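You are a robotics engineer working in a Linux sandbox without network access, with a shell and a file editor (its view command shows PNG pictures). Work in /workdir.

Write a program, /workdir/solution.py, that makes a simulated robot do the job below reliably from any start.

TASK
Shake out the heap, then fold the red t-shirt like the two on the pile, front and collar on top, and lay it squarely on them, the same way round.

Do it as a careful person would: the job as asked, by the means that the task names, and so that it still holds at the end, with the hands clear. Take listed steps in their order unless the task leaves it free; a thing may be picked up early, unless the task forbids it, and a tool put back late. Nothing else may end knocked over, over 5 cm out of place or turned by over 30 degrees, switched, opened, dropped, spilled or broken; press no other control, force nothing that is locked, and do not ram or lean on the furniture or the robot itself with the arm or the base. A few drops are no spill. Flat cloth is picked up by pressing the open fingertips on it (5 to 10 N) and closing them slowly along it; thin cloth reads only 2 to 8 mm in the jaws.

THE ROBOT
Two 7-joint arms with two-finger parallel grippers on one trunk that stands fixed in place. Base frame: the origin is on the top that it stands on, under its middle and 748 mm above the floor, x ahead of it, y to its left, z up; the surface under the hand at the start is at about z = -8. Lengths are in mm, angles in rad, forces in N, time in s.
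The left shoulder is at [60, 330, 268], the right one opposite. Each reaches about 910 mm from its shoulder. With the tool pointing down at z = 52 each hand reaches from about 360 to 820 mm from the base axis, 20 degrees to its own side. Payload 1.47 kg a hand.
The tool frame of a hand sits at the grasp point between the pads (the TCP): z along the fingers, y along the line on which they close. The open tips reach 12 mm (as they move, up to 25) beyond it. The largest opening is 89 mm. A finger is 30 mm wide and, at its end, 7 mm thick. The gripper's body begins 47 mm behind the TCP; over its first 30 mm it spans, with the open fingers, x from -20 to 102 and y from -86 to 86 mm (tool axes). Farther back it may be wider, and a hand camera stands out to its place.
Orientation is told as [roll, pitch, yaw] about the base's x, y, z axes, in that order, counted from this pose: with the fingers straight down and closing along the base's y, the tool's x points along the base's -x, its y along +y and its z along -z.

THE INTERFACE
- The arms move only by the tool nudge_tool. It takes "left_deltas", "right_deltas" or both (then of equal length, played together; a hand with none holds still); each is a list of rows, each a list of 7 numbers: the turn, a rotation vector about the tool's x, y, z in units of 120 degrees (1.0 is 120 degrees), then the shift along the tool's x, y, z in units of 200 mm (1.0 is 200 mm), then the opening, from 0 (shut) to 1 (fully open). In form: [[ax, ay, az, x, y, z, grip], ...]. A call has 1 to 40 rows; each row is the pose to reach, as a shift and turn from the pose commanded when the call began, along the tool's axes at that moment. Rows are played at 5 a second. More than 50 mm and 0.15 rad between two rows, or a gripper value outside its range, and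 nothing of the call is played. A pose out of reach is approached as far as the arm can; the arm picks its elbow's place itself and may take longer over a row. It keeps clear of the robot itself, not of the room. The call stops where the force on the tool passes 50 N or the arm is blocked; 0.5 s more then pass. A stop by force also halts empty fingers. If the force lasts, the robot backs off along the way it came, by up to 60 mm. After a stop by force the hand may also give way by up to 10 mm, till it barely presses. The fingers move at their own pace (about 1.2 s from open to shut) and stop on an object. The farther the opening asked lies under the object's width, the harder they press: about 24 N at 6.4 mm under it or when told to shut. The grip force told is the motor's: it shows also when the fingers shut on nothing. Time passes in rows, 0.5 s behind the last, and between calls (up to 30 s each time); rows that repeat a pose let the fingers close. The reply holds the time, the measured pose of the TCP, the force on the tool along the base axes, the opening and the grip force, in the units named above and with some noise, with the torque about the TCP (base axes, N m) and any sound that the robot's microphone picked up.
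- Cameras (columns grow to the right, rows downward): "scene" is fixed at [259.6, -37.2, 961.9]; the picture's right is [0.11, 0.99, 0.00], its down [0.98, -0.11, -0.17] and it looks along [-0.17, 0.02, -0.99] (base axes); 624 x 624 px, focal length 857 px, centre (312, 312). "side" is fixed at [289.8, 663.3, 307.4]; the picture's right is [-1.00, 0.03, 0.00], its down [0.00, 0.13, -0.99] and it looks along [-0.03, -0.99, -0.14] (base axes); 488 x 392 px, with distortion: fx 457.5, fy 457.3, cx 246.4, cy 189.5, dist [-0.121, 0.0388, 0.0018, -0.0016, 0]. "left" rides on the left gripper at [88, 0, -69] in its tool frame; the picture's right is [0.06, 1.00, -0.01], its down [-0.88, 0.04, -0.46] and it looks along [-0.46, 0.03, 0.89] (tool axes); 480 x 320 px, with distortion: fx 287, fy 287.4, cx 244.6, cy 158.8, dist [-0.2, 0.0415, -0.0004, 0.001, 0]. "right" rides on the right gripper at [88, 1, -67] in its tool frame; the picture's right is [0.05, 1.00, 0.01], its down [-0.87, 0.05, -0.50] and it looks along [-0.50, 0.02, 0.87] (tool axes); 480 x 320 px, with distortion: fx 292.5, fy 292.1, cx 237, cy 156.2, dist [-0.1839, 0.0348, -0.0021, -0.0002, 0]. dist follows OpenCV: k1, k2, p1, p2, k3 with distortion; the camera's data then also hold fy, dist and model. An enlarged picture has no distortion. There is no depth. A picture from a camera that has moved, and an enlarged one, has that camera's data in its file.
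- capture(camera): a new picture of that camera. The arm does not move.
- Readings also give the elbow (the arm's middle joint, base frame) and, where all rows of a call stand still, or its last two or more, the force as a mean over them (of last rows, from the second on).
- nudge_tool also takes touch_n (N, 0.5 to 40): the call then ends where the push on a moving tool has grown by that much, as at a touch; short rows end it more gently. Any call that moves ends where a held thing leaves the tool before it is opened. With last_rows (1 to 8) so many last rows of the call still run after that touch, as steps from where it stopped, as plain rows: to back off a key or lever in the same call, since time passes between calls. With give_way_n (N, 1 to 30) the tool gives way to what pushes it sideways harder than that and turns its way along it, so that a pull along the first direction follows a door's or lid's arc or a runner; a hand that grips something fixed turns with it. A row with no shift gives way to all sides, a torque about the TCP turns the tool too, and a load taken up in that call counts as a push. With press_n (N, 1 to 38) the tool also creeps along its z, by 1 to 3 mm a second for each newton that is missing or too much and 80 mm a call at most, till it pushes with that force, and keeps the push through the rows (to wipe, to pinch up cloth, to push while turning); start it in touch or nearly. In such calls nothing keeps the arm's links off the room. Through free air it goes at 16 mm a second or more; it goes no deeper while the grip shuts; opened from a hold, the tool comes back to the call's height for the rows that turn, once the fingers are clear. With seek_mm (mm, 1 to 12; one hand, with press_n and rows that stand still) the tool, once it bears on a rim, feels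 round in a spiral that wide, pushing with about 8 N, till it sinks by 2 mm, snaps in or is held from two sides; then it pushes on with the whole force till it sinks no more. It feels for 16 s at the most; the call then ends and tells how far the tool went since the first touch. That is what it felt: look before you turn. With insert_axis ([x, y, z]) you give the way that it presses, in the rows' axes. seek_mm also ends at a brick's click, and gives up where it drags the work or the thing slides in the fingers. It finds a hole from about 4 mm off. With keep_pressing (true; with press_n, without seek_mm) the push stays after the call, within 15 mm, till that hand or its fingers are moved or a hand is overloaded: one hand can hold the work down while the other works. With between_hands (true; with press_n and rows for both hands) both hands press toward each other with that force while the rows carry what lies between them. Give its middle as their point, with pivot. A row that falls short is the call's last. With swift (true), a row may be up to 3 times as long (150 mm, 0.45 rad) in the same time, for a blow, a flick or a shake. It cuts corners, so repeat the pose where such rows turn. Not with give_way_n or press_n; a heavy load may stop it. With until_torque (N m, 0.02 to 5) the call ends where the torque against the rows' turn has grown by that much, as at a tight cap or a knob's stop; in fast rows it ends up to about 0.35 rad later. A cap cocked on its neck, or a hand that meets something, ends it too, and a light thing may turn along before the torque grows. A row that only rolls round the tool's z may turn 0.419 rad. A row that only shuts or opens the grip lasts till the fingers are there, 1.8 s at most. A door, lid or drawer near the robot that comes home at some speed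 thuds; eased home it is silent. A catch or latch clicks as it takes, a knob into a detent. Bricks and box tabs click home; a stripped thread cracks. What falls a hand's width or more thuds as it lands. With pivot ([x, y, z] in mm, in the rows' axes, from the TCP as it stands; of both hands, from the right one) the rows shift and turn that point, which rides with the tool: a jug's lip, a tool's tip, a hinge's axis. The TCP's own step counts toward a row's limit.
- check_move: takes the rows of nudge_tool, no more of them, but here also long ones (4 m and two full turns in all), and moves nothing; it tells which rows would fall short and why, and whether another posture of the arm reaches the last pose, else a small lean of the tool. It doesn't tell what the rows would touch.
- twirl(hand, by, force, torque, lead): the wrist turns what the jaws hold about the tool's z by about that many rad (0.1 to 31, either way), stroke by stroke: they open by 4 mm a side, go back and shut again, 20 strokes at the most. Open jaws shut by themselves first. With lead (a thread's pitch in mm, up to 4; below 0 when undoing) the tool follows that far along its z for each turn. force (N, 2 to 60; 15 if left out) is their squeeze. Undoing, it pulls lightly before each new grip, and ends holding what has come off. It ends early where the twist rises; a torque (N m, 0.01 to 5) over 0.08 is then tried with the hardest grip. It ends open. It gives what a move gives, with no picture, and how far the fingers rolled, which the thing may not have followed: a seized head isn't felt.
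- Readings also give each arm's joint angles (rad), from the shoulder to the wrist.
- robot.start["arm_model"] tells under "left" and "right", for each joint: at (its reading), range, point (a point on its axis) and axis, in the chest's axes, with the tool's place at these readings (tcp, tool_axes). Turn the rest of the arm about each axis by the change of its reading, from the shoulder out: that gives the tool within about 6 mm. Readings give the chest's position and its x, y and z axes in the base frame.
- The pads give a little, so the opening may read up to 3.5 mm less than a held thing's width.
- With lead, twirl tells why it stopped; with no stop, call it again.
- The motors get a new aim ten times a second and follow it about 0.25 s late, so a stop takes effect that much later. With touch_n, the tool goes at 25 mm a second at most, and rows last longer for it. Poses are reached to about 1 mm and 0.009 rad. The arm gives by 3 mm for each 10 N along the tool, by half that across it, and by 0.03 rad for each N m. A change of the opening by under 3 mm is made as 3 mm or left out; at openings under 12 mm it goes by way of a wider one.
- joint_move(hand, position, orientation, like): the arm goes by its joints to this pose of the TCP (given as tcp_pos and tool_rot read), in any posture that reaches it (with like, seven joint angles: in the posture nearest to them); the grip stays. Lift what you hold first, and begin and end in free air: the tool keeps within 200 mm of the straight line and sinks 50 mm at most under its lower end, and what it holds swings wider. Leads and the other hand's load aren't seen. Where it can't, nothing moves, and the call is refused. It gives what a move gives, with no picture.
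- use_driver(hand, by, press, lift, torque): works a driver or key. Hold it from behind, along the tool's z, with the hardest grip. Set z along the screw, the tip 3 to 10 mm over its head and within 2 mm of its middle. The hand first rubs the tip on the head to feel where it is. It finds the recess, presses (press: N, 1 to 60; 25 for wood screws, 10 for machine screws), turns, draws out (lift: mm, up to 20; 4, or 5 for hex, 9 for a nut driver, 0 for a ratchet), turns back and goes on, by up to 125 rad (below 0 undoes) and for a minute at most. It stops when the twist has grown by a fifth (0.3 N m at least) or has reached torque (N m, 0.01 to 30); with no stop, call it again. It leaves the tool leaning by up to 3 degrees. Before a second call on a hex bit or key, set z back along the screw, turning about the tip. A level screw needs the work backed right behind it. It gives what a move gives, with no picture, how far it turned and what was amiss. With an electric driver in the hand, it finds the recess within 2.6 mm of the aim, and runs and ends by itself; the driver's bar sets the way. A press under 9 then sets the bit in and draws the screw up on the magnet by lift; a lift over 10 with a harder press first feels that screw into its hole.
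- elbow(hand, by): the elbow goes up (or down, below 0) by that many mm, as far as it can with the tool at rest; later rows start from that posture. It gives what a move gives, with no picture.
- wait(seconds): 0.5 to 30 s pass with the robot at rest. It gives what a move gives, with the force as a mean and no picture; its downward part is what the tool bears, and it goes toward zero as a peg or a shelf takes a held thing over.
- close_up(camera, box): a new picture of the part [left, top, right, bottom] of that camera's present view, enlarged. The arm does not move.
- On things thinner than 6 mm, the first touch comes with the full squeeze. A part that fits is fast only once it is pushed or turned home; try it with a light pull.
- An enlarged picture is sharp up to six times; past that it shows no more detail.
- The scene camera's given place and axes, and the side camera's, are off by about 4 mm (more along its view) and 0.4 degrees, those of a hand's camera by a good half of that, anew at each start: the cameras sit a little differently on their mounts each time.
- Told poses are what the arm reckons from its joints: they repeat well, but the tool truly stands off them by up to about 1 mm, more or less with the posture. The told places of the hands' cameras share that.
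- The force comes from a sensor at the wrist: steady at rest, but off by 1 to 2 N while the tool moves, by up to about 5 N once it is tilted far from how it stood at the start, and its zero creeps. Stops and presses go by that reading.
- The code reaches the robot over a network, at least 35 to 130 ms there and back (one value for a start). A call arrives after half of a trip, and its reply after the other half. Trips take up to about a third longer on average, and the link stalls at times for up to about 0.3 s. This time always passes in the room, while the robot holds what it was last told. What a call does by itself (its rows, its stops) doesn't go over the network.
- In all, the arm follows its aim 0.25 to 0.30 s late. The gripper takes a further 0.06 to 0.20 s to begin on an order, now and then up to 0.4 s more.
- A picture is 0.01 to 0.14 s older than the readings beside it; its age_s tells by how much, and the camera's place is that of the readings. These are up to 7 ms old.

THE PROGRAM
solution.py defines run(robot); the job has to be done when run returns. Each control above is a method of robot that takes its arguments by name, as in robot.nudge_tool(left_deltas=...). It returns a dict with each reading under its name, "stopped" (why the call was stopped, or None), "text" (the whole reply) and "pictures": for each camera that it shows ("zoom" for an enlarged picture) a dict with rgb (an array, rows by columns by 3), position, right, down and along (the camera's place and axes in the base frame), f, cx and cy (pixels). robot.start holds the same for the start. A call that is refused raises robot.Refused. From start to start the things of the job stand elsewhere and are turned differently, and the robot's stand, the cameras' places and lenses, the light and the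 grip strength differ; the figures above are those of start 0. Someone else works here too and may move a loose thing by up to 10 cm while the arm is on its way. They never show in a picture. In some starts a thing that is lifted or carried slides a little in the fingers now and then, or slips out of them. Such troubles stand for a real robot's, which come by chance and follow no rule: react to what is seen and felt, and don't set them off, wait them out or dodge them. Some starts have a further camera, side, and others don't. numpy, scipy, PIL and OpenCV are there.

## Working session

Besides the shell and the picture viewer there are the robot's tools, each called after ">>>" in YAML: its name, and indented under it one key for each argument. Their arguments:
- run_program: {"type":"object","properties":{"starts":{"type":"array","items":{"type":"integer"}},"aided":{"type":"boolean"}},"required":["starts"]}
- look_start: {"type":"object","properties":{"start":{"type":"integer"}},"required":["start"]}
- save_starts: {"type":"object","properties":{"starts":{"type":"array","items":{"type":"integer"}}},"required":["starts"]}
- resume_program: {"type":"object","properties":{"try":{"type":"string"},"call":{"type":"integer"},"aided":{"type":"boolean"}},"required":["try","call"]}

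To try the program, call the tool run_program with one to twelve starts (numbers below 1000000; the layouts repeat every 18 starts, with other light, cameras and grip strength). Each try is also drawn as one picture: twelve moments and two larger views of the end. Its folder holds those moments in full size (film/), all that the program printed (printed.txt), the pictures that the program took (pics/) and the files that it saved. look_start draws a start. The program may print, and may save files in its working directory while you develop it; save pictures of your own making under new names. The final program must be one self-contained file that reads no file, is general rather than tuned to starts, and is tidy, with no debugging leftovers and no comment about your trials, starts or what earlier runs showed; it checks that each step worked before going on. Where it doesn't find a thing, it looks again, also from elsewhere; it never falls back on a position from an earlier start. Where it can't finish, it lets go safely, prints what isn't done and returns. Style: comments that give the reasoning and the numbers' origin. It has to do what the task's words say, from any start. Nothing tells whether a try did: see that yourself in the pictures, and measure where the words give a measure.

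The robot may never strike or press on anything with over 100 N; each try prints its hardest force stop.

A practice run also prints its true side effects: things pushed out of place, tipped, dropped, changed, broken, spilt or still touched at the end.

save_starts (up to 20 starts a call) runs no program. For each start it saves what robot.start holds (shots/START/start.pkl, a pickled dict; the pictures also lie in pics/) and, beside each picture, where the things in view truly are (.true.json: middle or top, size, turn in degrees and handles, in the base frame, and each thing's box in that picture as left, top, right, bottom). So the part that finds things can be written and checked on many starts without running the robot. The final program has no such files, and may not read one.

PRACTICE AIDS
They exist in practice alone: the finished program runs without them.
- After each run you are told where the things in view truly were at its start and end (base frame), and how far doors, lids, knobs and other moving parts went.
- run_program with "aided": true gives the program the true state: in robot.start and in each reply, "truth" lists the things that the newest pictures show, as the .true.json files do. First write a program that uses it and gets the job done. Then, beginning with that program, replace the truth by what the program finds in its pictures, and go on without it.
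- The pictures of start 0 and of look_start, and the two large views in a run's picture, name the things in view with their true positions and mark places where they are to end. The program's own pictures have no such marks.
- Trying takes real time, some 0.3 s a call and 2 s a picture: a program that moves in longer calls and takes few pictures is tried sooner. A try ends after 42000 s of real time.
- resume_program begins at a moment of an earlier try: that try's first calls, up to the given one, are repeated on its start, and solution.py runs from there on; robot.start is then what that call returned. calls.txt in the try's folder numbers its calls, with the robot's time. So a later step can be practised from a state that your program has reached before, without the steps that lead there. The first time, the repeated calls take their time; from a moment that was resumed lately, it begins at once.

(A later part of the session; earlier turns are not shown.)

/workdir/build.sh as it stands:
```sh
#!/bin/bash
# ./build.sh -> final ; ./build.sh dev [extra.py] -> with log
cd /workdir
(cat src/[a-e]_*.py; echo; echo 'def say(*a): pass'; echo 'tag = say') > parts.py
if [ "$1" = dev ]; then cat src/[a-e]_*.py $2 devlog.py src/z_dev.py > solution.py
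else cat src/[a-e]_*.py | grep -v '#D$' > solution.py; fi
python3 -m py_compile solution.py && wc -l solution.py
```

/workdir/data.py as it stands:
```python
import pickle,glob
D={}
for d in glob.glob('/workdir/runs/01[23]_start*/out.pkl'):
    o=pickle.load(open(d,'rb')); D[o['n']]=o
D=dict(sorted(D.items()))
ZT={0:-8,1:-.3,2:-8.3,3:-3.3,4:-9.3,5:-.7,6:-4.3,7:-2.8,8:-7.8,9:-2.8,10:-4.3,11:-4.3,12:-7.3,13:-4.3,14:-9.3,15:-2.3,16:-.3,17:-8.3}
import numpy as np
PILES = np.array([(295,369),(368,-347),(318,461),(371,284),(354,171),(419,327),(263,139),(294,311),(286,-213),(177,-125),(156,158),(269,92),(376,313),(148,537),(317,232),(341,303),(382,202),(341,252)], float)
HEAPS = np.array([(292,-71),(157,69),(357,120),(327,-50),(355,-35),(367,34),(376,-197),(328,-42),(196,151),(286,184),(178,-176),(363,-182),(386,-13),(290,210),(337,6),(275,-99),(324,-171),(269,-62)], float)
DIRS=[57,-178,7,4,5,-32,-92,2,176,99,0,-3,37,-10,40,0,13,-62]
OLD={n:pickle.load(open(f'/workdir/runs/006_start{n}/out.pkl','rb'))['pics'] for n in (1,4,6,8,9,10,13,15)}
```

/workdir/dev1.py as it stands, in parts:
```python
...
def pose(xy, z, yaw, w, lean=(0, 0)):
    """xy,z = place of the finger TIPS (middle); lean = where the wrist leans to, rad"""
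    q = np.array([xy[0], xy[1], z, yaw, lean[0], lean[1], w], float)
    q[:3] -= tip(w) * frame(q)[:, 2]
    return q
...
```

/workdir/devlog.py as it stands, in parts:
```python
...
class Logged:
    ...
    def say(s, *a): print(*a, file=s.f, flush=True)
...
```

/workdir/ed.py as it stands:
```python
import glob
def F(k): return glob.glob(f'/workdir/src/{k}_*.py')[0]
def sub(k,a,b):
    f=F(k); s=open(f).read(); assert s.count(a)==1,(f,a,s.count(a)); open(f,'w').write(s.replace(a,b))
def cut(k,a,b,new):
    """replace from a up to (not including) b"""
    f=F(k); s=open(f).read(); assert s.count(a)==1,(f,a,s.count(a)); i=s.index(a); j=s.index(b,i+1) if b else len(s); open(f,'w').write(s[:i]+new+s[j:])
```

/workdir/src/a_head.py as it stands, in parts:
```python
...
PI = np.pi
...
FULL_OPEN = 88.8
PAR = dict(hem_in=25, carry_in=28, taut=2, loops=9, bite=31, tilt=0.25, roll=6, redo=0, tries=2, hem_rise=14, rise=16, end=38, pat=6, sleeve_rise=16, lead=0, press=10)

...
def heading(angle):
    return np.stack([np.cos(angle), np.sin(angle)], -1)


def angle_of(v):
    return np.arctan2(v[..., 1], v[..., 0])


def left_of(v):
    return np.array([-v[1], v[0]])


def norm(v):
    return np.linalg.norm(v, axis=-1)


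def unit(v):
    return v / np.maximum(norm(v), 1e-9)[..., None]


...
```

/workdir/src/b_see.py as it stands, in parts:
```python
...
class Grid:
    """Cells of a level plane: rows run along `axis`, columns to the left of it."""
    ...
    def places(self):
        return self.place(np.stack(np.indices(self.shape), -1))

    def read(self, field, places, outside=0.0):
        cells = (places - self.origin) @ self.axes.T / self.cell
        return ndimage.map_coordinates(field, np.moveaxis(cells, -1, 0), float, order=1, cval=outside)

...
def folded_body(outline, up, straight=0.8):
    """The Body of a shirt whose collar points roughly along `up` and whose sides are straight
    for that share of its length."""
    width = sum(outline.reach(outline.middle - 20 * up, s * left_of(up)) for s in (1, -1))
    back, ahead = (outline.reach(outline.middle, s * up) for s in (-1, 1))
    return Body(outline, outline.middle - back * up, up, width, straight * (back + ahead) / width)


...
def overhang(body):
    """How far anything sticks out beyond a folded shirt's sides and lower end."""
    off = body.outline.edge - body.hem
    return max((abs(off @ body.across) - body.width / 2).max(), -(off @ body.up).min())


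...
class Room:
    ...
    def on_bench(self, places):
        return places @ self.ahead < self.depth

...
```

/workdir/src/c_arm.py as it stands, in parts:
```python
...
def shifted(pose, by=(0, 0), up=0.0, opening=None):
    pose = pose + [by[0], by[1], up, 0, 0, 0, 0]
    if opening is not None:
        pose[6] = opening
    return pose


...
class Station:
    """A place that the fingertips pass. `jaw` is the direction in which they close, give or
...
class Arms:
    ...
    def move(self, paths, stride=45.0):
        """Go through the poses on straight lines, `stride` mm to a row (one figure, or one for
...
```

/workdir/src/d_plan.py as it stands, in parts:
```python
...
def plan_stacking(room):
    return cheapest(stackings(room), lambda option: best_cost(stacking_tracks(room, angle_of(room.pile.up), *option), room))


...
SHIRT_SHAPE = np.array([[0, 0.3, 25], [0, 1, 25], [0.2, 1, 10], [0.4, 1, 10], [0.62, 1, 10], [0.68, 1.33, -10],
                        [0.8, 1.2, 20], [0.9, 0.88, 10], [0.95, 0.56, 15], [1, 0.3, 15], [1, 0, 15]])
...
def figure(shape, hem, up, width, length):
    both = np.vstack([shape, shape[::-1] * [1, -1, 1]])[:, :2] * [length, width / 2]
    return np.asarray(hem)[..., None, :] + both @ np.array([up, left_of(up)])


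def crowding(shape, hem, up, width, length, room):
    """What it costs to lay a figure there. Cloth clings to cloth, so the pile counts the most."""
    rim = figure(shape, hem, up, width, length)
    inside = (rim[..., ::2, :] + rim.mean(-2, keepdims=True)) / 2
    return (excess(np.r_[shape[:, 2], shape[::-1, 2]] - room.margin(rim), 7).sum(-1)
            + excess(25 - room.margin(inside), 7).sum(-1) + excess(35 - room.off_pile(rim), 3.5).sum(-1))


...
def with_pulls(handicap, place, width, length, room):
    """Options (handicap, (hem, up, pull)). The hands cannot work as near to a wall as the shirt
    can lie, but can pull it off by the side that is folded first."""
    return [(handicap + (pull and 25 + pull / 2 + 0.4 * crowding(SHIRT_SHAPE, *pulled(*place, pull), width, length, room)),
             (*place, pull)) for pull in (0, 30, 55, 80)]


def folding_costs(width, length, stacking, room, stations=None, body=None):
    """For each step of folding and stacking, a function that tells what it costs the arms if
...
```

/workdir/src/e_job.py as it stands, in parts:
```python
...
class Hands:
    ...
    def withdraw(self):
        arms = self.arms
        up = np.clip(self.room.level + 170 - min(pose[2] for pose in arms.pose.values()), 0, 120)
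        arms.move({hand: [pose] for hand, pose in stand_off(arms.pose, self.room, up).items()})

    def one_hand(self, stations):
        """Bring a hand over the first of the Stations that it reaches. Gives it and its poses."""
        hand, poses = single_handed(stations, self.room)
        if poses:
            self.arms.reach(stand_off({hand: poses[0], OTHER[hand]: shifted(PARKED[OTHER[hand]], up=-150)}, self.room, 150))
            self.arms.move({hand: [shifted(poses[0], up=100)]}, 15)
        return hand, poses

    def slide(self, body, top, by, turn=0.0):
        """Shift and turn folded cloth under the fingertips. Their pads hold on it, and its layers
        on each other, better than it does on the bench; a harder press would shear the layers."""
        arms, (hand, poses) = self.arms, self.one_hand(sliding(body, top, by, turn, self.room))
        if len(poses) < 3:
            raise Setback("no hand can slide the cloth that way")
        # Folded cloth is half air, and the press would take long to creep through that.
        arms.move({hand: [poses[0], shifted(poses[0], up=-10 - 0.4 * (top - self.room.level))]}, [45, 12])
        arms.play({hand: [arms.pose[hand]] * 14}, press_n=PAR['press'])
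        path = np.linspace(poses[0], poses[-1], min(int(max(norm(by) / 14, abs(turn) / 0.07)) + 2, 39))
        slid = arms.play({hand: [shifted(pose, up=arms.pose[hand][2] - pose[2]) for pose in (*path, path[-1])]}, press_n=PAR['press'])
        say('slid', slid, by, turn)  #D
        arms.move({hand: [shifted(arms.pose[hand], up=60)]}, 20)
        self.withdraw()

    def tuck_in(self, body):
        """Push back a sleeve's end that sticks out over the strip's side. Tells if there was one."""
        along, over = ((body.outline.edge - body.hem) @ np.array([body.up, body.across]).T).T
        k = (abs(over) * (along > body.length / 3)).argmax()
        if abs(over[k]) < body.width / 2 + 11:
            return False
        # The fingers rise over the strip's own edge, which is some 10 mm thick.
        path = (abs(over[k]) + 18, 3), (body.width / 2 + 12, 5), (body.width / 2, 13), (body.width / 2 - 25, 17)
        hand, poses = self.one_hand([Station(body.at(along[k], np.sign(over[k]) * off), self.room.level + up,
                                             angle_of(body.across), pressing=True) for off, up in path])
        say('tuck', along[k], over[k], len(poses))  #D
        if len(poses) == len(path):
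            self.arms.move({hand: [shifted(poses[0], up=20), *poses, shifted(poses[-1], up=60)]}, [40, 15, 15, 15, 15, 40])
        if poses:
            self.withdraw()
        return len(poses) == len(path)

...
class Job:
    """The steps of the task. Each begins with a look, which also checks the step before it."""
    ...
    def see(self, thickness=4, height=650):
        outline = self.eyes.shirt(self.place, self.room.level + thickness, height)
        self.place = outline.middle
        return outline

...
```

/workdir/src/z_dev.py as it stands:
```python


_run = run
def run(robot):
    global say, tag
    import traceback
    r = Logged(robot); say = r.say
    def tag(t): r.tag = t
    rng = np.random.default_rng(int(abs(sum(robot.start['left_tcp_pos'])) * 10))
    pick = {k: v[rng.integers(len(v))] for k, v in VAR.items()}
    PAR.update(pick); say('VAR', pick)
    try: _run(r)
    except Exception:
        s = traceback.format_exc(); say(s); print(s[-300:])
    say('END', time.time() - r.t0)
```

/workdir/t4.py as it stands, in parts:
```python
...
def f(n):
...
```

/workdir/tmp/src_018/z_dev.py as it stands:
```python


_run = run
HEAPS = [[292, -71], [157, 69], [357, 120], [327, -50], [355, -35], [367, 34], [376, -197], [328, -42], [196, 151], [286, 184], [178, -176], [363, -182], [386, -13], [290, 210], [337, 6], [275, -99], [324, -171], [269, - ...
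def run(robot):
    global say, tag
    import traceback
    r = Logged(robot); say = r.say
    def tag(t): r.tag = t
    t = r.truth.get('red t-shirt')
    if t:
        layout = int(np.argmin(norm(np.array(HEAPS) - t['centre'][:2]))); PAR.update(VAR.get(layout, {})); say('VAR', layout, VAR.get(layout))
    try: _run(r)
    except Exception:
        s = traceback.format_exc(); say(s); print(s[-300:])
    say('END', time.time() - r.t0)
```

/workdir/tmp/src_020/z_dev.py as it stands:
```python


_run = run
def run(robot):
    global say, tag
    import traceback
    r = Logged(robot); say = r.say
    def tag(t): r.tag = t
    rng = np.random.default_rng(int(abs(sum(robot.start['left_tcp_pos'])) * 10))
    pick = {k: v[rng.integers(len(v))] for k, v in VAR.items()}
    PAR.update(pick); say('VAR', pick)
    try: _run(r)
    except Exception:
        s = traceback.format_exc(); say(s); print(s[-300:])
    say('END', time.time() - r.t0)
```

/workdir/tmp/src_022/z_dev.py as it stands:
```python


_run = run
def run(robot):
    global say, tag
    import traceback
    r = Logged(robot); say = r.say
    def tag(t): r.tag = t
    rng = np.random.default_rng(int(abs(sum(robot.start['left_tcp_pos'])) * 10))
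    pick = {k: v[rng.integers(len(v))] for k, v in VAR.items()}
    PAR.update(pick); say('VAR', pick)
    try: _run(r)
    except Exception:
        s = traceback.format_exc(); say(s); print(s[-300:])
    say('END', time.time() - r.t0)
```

```bash
cd /workdir && cat > /tmp/e.py <<'EOF'
from ed import *
cut('e','''        path = np.linspace(poses[0], poses[-1], min(''','''    def tuck_in''','''        # The force reading is off while the hand moves, so from here on it keeps its height.
        way = [shifted(pose, up=arms.pose[hand][2] - pose[2]) for pose in poses[1:]]
        arms.move({hand: [*way, way[-1], shifted(way[-1], up=70)]}, 20)
        say('slid', by, turn)  #D
        self.withdraw()

''')
sub('a','lead=0, press=10','lead=0, press=7')
EOF
PYTHONPATH=. python3 /tmp/e.py
grep -E '^room' runs/026_start408/log.txt
cat > sl3.py <<'EOF'
VAR = dict(hem_rise=[14])
PAR.update(press=7, lead=0)
def work(self):
    room = self.room; room.level, room.pile_top, room.depth = -6.5, 27, 700; up = heading(np.radians(37)); self.place = np.array([365., 311])
    def look():
        b = folded_body(self.see(44, 500), up); print(b.outline.middle.round(), round(b.width), round(b.length), round(overhang(b)), round(b.roughness, 1)); return b
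    tag('fin'); b = look()
    for by in (-170 * heading(np.radians(30)),):
        self.hands.slide(b, room.pile_top + 15, by); self.place = self.place + by; b = look()
Job.work = work
EOF
./build.sh dev sl3.py
cat > t33.py <<'EOF'
from t4 import *
import parts
n=int(sys.argv[1]); r=room(n); c,st=plan_stacking(r)
X=r.grid.places(); feet=(norm(X)<75)|(abs(abs(X)-(60,330)).max(-1)<88)
things=ndimage.distance_transform_edt(~(~r.free&r.on_bench(X+20*r.ahead)&~feet))*4
def dense(rim): return np.concatenate([rim+k*(np.roll(rim,1,-2)-rim) for k in (0,.25,.5,.75)],-2)
def g(a):
    up=heading(np.radians(a)); M=Grid((360,-100),(100,200),10.).places().reshape(-1,2); H=M-up*218
    c=crowding(SHIRT_SHAPE,H,up,320,436,r); d=r.grid.read(things,dense(figure(SHIRT_SHAPE,H,up,320,436))).min(-1); c[d<14]=np.inf; out=[]
    for _ in range(5):
        k=c.argmin()
        if c[k]>400: break
        for flip in (1,-1):
            parts.near_side=lambda up: flip*(-1 if left_of(up)[0]>0 else 1)
            pin=folding_costs(320,436,st,r,1)[:3]
            for hh,q in with_pulls(c[k],(H[k],up),320,436,r)[:4 if flip>0 else 1]:
                v=np.array([f(q) for f in pin]); out.append((hh+v.sum(),f'{a} crowd {c[k]:.0f} {hh:.0f} d {d[k]:.0f} {H[k]} flip {flip} pull {q[2]} pinch {v}',q,flip))
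        c[norm(H-H[k])<18]=np.inf
    if not out: return f'{a} none {c.min():.0f}'
    b=min(out,key=lambda x:x[0]); parts.near_side=lambda up: b[3]*(-1 if left_of(up)[0]>0 else 1)
    return b[1]+f' full {np.array([f(b[2]) for f in folding_costs(320,436,st,r)])}'
if __name__=='__main__': print('\n'.join(Pool(2).map(g,range(0,360,10),1)))
EOF
OMP_NUM_THREADS=1 nohup timeout 1500 python3 t33.py 406 > tmp/t33.txt 2>&1 &
```

```text
room -6.881918190696748 759.9999999999999 pile [374.52 310.34] 38.29583710460864 178.0 218.5 27.0
2111 solution.py
```

>>> resume_program:
  try: "026_start408"
  call: 153

```text
start 408: the program ran to its end; ended at 338 s after 23 calls; force stops 0; side effects: none; picture: runs/027_start408/film.png
truly, at the start (base frame, mm): red t-shirt middle [386.0, -13.0, 25.0], its own corners (two of the hem, then the upper outer ends) [[308.0, -27.0, -6.0], [379.0, -10.0, -6.0], [447.0, -105.0, -6.0], [323.0, 57.0, -6.0]], the middle of its top edge [472.0, -26.0, -2.0], 21% lying open; folded yellow t-shirt middle [376.0, 313.0, 23.0]; folded blue t-shirt middle [376.0, 321.0, 3.0]; red banana plug middle [460.0, -278.0, -1.0], turned -84.0 degrees; red patch lead middle [369.0, -322.0, -4.0]; red banana plug middle [471.0, -330.0, -1.0], turned -75.0 degrees
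truly, at the end (base frame, mm): red t-shirt middle [271.0, 256.0, 25.0], its own corners (two of the hem, then the upper outer ends) [[376.0, 362.0, 37.0], [397.0, 328.0, 41.0], [304.0, 244.0, 32.0], [206.0, 291.0, 17.0]], the middle of its top edge [289.0, 312.0, 32.0], 31% lying open; folded yellow t-shirt middle [346.0, 296.0, 16.0]; folded blue t-shirt middle [350.0, 306.0, 1.0]; blue patch lead middle [371.0, -445.0, -4.0]
[370. 315.] 175 228 8 7.5
[295. 275.] 178 248 22 22.8
```

```bash
cd /workdir && grep -E 'slide<' runs/027_start408/log.txt | cut -c1-200 | tail -6; grep -v none tmp/t33.txt; cat pv.py; python3 - <<'EOF'
import pickle
P=pickle.load(open('/workdir/runs/027_start408/pics.pkl','rb')); print([p['tag'] for p in P])
EOF
python3 pv.py 027_start408 3,-2,-1
```

```text
[41s t=317.4] slide<work  | r [368 316  42] F[-0.3, -0.7, 4.7] w84.0 el[174 -80 383] j7 0.7
[103s t=320.9] slide<work  | r [369 317  40] F[-0.7, -1.5, 6.9] w84.4 el[174 -80 381] j7 0.7
[167s t=324.2] slide<work stopped in row 14 (right hand): the held thing left the tool; the commanded pose is now the measured | r [224 230  83] F[-0.4, 0.0, -0.3] w85.8 el[ 143 -132  474] j7 0.7
[168s t=325.1] slide<work  | r [224 230  83] F[-0.2, 0.0, 0.1] w85.8 el[ 143 -132  474] j7 0.7
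[169s t=326.0] slide<work  | r [224 231 108] F[-0.5, -0.1, -0.3] w85.8 el[ 142 -138  481] j7 0.7
[170s t=327.8] withdraw<slide<work  | l [242 499 476] F[0.4, 0.7, 0.7] w88.4 el[ 16 294 560] j7 0.0 | r [264 231 178] F[-0.4, 0.2, -0.1] w85.8 el[ 149 -146  484] j7 0.7
0 crowd 11 91 d 16 [ 152. -220.] flip 1 pull 80 pinch [ 63. 128.   1.] full [  85. 7809.   19.  150.]
10 crowd 0 51 d 90 [ 135. -168.] flip 1 pull 30 pinch [  13. 1066.    2.] full [  24. 4112.   15.  150.]
20 crowd 2 208 d 93 [ 135. -175.] flip 1 pull 55 pinch [   5. 3118.   86.] full [  13. 7075.  612.  150.]
30 crowd 24 24 d 83 [ 161. -179.] flip 1 pull 0 pinch [  6. 129.  53.] full [  17. 3034.  230.  150.]
40 crowd 59 220 d 15 [ 203. -280.] flip 1 pull 55 pinch [ 8. 16.  3.] full [ 19.  83.  13. 150.]
50 crowd 120 521 d 40 [ 240. -307.] flip 1 pull 80 pinch [ 23. 866.   4.] full [ 36. 906.  15. 150.]
60 crowd 97 284 d 30 [ 281. -359.] flip 1 pull 80 pinch [ 772. 4051.   86.] full [ 791. 3629.  120.  150.]
70 crowd 74 217 d 21 [ 315. -385.] flip 1 pull 80 pinch [ 386. 1177.  210.] full [ 407.  742. 6763.  140.]
80 crowd 26 179 d 38 [ 322. -365.] flip 1 pull 55 pinch [38. 38. 89.] full [  58.  101. 3972.  137.]
90 crowd 41 104 d 39 [ 380. -358.] flip 1 pull 30 pinch [107.   7.  25.] full [123.  33.  35. 125.]
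100 crowd 61 161 d 36 [ 428. -335.] flip 1 pull 30 pinch [117.  12.   4.] full [131.  37.  13. 105.]
110 crowd 33 123 d 20 [ 465. -355.] flip 1 pull 80 pinch [   3. 8251.    1.] full [  12. 8357.    7.  109.]
120 crowd 90 171 d 20 [ 459. -339.] flip 1 pull 80 pinch [   1. 7391.    2.] full [   9. 7466.   12.  112.]
130 crowd 87 136 d 24 [ 460. -317.] flip 1 pull 30 pinch [   5. 2262.    4.] full [  15. 2431.   11.  104.]
140 crowd 35 35 d 17 [ 457. -310.] flip 1 pull 0 pinch [  4. 104. 102.] full [ 15. 171. 119. 102.]
150 crowd 57 127 d 53 [ 509. -279.] flip 1 pull 30 pinch [   8.  244. 3654.] full [  23.  325. 9005.   99.]
160 crowd 49 169 d 52 [ 545. -265.] flip 1 pull 80 pinch [   3. 2924. 1235.] full [  30. 7185. 3539.   97.]
170 crowd 12 135 d 30 [ 545. -228.] flip 1 pull 80 pinch [   1. 1180.  260.] full [   31. 24080.   328.    96.]
180 crowd 57 113 d 39 [ 518. -160.] flip 1 pull 30 pinch [ 0. 10. 57.] full [  25. 4781.  104.   95.]
190 crowd 34 129 d 17 [ 505. -122.] flip 1 pull 30 pinch [9. 3. 1.] full [ 21. 317.  15.  95.]
200 crowd 12 12 d 30 [505. -65.] flip 1 pull 0 pinch [ 6. 35.  4.] full [  15. 3609.   13.   94.]
210 crowd 15 65 d 30 [509. -31.] flip 1 pull 30 pinch [ 5. 14. 14.] full [  15. 1305.   24.   95.]
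220 crowd 39 109 d 26 [497. -10.] flip 1 pull 55 pinch [ 6.  6. 14.] full [ 15. 404.  27.  96.]
230 crowd 65 65 d 22 [430.  17.] flip 1 pull 0 pinch [ 5. 84.  7.] full [  18. 9220.   17.  101.]
240 crowd 27 234 d 22 [439.  29.] flip 1 pull 55 pinch [4. 3. 5.] full [  16. 6316.   16.  150.]
250 crowd 79 309 d 42 [445.  55.] flip 1 pull 55 pinch [53.  5.  6.] full [ 72.  68.  16. 150.]
260 crowd 92 163 d 16 [448.  15.] flip 1 pull 55 pinch [52.  5. 99.] full [4095.   58.  112.  150.]
270 crowd 2 58 d 15 [390.  28.] flip 1 pull 55 pinch [ 5.  0. 96.] full [ 19.  46. 109. 150.]
280 crowd 1 54 d 24 [332.  45.] flip 1 pull 55 pinch [ 3.  2. 94.] full [ 17.  51. 107. 150.]
290 crowd 0 57 d 14 [275.  35.] flip 1 pull 55 pinch [ 2.  4. 10.] full [ 14.  82.  24. 150.]
300 crowd 40 83 d 15 [211.  29.] flip 1 pull 30 pinch [3. 7. 6.] full [ 14.  69.  19. 150.]
310 crowd 21 124 d 17 [220.   7.] flip 1 pull 80 pinch [2. 6. 2.] full [ 13.  80.   9. 150.]
320 crowd 31 102 d 21 [193. -20.] flip 1 pull 80 pinch [2. 9. 1.] full [ 13. 465.  14. 150.]
330 crowd 5 65 d 33 [ 171. -101.] flip 1 pull 30 pinch [  5. 453. 183.] full [  19.  490. 6949.  150.]
340 crowd 28 28 d 59 [ 155. -115.] flip 1 pull 0 pinch [   4.  543. 1850.] full [  17. 1084. 6544.  150.]
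350 crowd 38 38 d 77 [ 155. -132.] flip 1 pull 0 pinch [   2.  522. 1274.] full [  14. 5463. 1295.  150.]
# pv.py RUN i,j,k [cols]: raw pictures by index
import sys,pickle,cv2,numpy as np; from mont import mont
ims=[]
for a,b in zip(sys.argv[1::2],sys.argv[2::2]):
    P=pickle.load(open(f'runs/{a}/pics.pkl','rb'))
    for i in b.split(','):
        p=P[int(i)]; im=np.ascontiguousarray(p['rgb'][:,:,::-1]); cv2.putText(im,f"{a[9:]} {i} {p['tag']} {np.round(p['position'])}",(3,14),0,.45,(255,255,255),1); ims.append(im)
cv2.imwrite('tmp/a.png',mont(ims,min(3,len(ims))))
['_left', '_right', 'fin_left', 'fin_leftZ', 'fin_left', 'fin_left', 'fin_leftZ']
```

View /workdir/tmp/a.png

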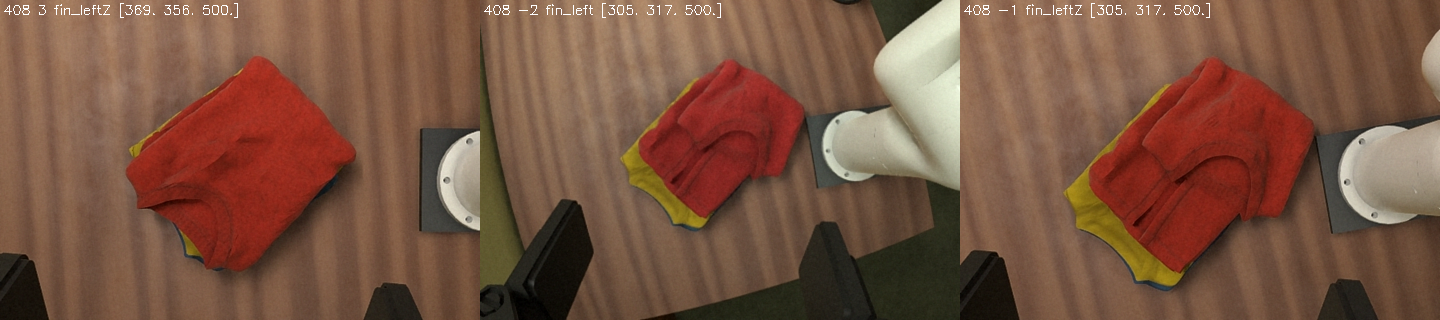

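```bash
cd /workdir
cat > sl3.py <<'EOF'
VAR = dict(hem_rise=[14])
def work(self):
    room, arms = self.room, self.arms; room.level, room.pile_top, room.depth = -6.9, 27, 760; up = heading(np.radians(38)); self.place = np.array([365., 311])
    def look():
        b = folded_body(self.see(44, 500), up); print(b.outline.middle.round(), round(b.width), round(b.length), round(overhang(b)), round(b.roughness, 1)); return b
    tag('fin'); by = -110 * heading(np.radians(42)); start = np.array([374.5, 310]) + 135 * up
    st = [Station(start + k * (by + 30 * unit(by)), room.level + 3, angle_of(by) + PI / 2, 56, pressing=True) for k in (0, 0.5, 1)]
    for s in st: s.leans = s.leans * 0 - 0.5 * unit(by)
    hand, poses = self.hands.one_hand(st)
    arms.move({hand: [shifted(poses[0], up=20), *poses, shifted(poses[-1], -25 * unit(by)), shifted(poses[-1], -35 * unit(by), 70)]}, [40, 15, 15, 15, 15, 40])
    self.hands.withdraw(); self.place = self.place + by; b = look()
Job.work = work
EOF
./build.sh dev sl3.py
```

```text
2113 solution.py
```

>>> resume_program:
  try: "026_start408"
  call: 153

```text
start 408: the program ran to its end; ended at 316 s after 12 calls; force stops 0; side effects: ts pile was pushed out of place; ts pile was pushed out of place; picture: runs/028_start408/film.png
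truly, at the start (base frame, mm): red t-shirt middle [386.0, -13.0, 25.0], its own corners (two of the hem, then the upper outer ends) [[308.0, -27.0, -6.0], [379.0, -10.0, -6.0], [447.0, -105.0, -6.0], [323.0, 57.0, -6.0]], the middle of its top edge [472.0, -26.0, -2.0], 21% lying open; folded yellow t-shirt middle [376.0, 313.0, 23.0]; folded blue t-shirt middle [376.0, 321.0, 3.0]; red banana plug middle [460.0, -278.0, -1.0], turned -84.0 degrees; red patch lead middle [369.0, -322.0, -4.0]; red banana plug middle [471.0, -330.0, -1.0], turned -75.0 degrees
truly, at the end (base frame, mm): red t-shirt middle [277.0, 245.0, 35.0], its own corners (two of the hem, then the upper outer ends) [[345.0, 328.0, 40.0], [394.0, 268.0, 37.0], [325.0, 230.0, 32.0], [253.0, 306.0, 35.0]], the middle of its top edge [357.0, 318.0, 42.0], 26% lying open; folded yellow t-shirt middle [289.0, 244.0, 17.0]; folded blue t-shirt middle [290.0, 253.0, 1.0]; blue patch lead middle [371.0, -445.0, -4.0]
[285. 248.] 176 228 8 7.3
```

```bash
cd /workdir && python3 pv.py 027_start408 3 028_start408 -1
```

```text
(no output)
```

View /workdir/tmp/a.png

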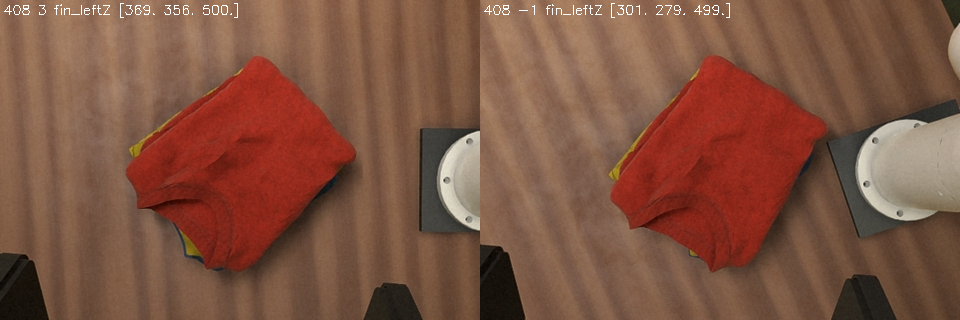

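```bash
cd /workdir; for d in runs/026_* runs/023_*; do echo $(( ${d##*start} % 18 )) $(grep -m1 '^stacking' $d/log.txt | cut -c1-14) $(grep '^carry' $d/log.txt | cut -c1-11) $(grep '^folding' $d/log.txt | tail -1| cut -c1-18); done | sort -n; sed -n '/^carry 108/,$p' runs/026_start406/log.txt | grep -v swing | cut -c1-260 | head -30
```

```text
0 stacking 41.95 carry 48.77 folding cost 78.79
1 stacking 10.25 carry 18.89 folding cost 57.41
2 stacking 24.15 carry 33.36 folding cost 81.34
3 stacking 18.78 carry 25.72 folding cost 80.01
4 stacking 16.88 carry 21.87 folding cost 82.93
5 stacking 10.30 carry 18.96 folding cost 65.77
6 stacking 22.49 carry 39.77 folding cost 114.3
7 stacking 36.79 carry 38.72 folding cost 79.66
8 stacking 8.899 carry 255.5 carry 30.37 folding cost 94.01
9 stacking 38.11 carry 42.38 folding cost 104.7
10 stacking 100.2 carry 1197. carry 100.6 folding cost 366.3
10 stacking 108.9 folding cost 400.8
10 stacking 98.59 carry 465.0 carry 244.8 carry 108.1 folding cost 453.2
11 stacking 23.27 carry 33.34 folding cost 168.2
11 stacking 24.32 carry 49.76 folding cost 162.8
12 stacking 18.13 carry 25.03 folding cost 95.35
13 stacking 8417. carry 38.92 folding cost 109.2
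13 stacking 8921.
13 stacking 9676. folding cost 118.7
13 stacking 9975. folding cost 115.5
14 stacking 27.76 carry 37.71 folding cost 85.28
15 stacking 21.46 carry 28.51 folding cost 67.74
16 stacking 13.47 carry 20.19 folding cost 123.7
17 stacking 25.04 carry 37.84 folding cost 98.44
carry 108.12213629282778
plan 108 {'left': [[390.09, -181.96, -3.79, 5.72, -0.25, 0.45, 43.0], [90.91, 214.68, 44.0, 4.77, 1.02, -0.39, 0.0]], 'right': [[490.69, -242.1, -3.79, 2.58, -0.12, 0.37, 43.0], [98.09, 93.73, 44.0, 1.63, 0.02, -0.3, 0.0]]}
   route right [3, 7, 7, 8, 10]
   route left [6, 9, 2680, 29737, 29830]
   check can<approach<pinch<stack<persist<work every row is in reach
[3322s t=563.2] approach<pinch<stack<persist<work  | l [ 384 -172  103] F[-0.5, 0.1, -0.2] w43.2 el[119 183 520] j7 3.1 | r [ 488 -234  103] F[-0.2, -0.2, 0.3] w43.2 el[ 143 -300  552] j7 1.3
   pic 45 packet_left capture<pinch<stack<persist<work {}
drift [0. 0.]
   pic 46 packet_right capture<pinch<stack<persist<work {}
drift [-0.  0.]
[3328s t=564.5] pinch<stack<persist<work  | l [ 385 -171   33] F[-0.5, -0.1, 0.1] w43.2 el[144 146 487] j7 2.7 | r [ 488 -233   32] F[-0.1, 0.4, 0.6] w43.2 el[ 188 -286  533] j7 1.5
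[3374s t=567.6] pinch<stack<persist<work  | l [ 377 -189   28] F[0.4, 0.9, 4.9] w6.7 el[142 136 478] j7 2.7 | r [ 481 -248   29] F[0.7, 2.1, 9.5] w7.2 el[ 183 -291  536] j7 1.5
[3416s t=570.0] follow<stack<persist<work  | l [ 324 -276  290] F[0.2, 0.1, -0.7] w6.1 el[134 226 537] j7 2.6 | r [ 417 -355  293] F[-0.7, 0.5, 0.1] w6.4 el[  -9 -339  557] j7 0.5
[3469s t=574.3] follow<travel<stack<persist<work  | l [292 229 299] F[-0.6, -1.3, -0.3] w6.1 el[-47 420 531] j7 2.0 | r [293 102 294] F[0.1, 1.6, -0.1] w6.1 el[  65 -291  563] j7 2.5
   pic 47 hang_left capture<stack<persist<work {}
pile drift [-0. -0.]
   pic 48 hang_right capture<stack<persist<work {}
pile drift [-0.  0.]
[3511s t=576.8] follow<aim_collar<stack<persist<work  | l [180 217 150] F[-0.1, -2.8, 0.8] w5.6 el[ 38 361 563] j7 2.0 | r [177  92 152] F[0.0, 2.9, 0.2] w6.1 el[  50 -294  563] j7 2.2
   pic 49 half_left capture<collar_error<aim_collar<stack<pe {}
   pic 50 half_right capture<collar_error<aim_collar<stack<pe {}
   sides [np.float64(7.0), np.float64(3.0)]
collar error 5
[3556s t=578.7] follow<stack<persist<work  | l [112 207  67] F[1.1, -3.6, 2.9] w5.6 el[140 259 546] j7 2.1 | r [98 88 71] F[0.1, 3.4, 1.0] w6.1 el[  70 -274  560] j7 2.8
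[3594s t=581.0] release<stack<persist<work  | l [ 81 200 136] F[-0.7, 0.2, -0.2] w42.4 el[ 79 300 564] j7 2.5 | r [ 73  79 125] F[0.2, -0.3, 0.8] w41.9 el[  28 -326  564] j7 1.7
[3595s t=582.3] withdraw<release<stack<persist<work  | l [162 200 204] F[-0.6, -0.2, 0.1] w42.4 el[ 86 303 563] j7 2.4 | r [ 74  79 192] F[0.4, -0.3, 0.9] w41.9 el[ -20 -404  545] j7 2.3
   route left [8, 8, 11, 2323, 2879]
   route right [5, 8, 8, 8, 11]
[3604s t=592.9] one_hand<pat<work  | r [116 108 150] F[-0.1, 0.1, 0.6] w32.8 el[  67 -276  561] j7 3.0
[3685s t=601.5] pat<work  | r [186 107  86] F[0.2, -0.1, 0.3] w32.8 el[  85 -250  554] j7 2.7
```

```bash
cd /workdir && rm -rf tmp/src_028 && cp -r src tmp/src_028 && grep -n 'stacking\|single_handed\|plan_sliding\|sliding(' src/*.py | cut -c1-190
```

```text
src/c_arm.py:225:def single_handed(stations, room):
src/d_plan.py:191:def stacking_tracks(room, jaw, overs, cut, shift, sweep):
src/d_plan.py:226:def stackings(room):
src/d_plan.py:233:def plan_stacking(room):
src/d_plan.py:234:    return cheapest(stackings(room), lambda option: best_cost(stacking_tracks(room, angle_of(room.pile.up), *option), room))
src/d_plan.py:237:def carries(packet, stacking, room):
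src/d_plan.py:239:    overs = np.array(stacking[0]) - (PAR['taut'], -PAR['taut'])     # so that the fold is drawn taut
src/d_plan.py:243:    ends = stacking_tracks(room, jaw + turn, *stacking)
src/d_plan.py:287:def sliding(body, top, by, turn, room):
src/d_plan.py:295:def plan_sliding(body, top, turns, margin, use, room):
src/d_plan.py:306:    return cheapest(options, lambda way: UNSAFE * (3 - len(single_handed(sliding(body, top, *way, room), room)[1])),
src/d_plan.py:313:    def stacking_cost(pile):
src/d_plan.py:316:        return best_cost(stacking_tracks(then, angle_of(pile.up), *stackings(then)[0][1]), then)
src/d_plan.py:321:    cost, (by, _) = plan_sliding(room.pile, room.pile_top, [0.0], margin, stacking_cost, room)
src/d_plan.py:339:def folding_costs(width, length, stacking, room, stations=None, body=None):
src/d_plan.py:340:    """For each step of folding and stacking, a function that tells what it costs the arms if
src/d_plan.py:358:        return min(cost(carries(sketch(*pulled(*place), OBLONG, strip[1], length / 2), stacking, room)), EXTRA_STEP)
src/d_plan.py:391:def plan_unstacking(packet, room):
src/d_plan.py:408:def plan_spreading(grips, flip, width, length, stacking, room):
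src/d_plan.py:424:    pinching, folding = (folding_costs(width, length, stacking, room, stations) for stations in (1, None))
src/e_job.py:267:        hand, poses = single_handed(stations, self.room)
src/e_job.py:276:        arms, (hand, poses) = self.arms, self.one_hand(sliding(body, top, by, turn, self.room))
src/e_job.py:340:        self.stacking = None        # how it is to go on the pile
src/e_job.py:369:        """Plan the stacking. A pile that only one hand reaches has to be drawn in for it."""
src/e_job.py:372:            cost, self.stacking = plan_stacking(room)
src/e_job.py:373:            say('stacking', cost, self.stacking)  #D
src/e_job.py:461:        cost, tracks = plan_spreading(grips, flip, self.width, self.length, self.stacking, self.room)
src/e_job.py:479:                                      *folding_costs(*size, self.stacking, self.room, body=body))
src/e_job.py:557:            return easiest(carries(body, self.stacking, room), room)
src/e_job.py:567:            least, (by, turn) = plan_sliding(packet, room.level + 18, np.linspace(-1.2, 1.2, 9), room.margin,
src/e_job.py:638:        plan = hands.pinch(packet.outline, *plan_unstacking(packet, room))
src/e_job.py:646:                if self.stacking is None:
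```

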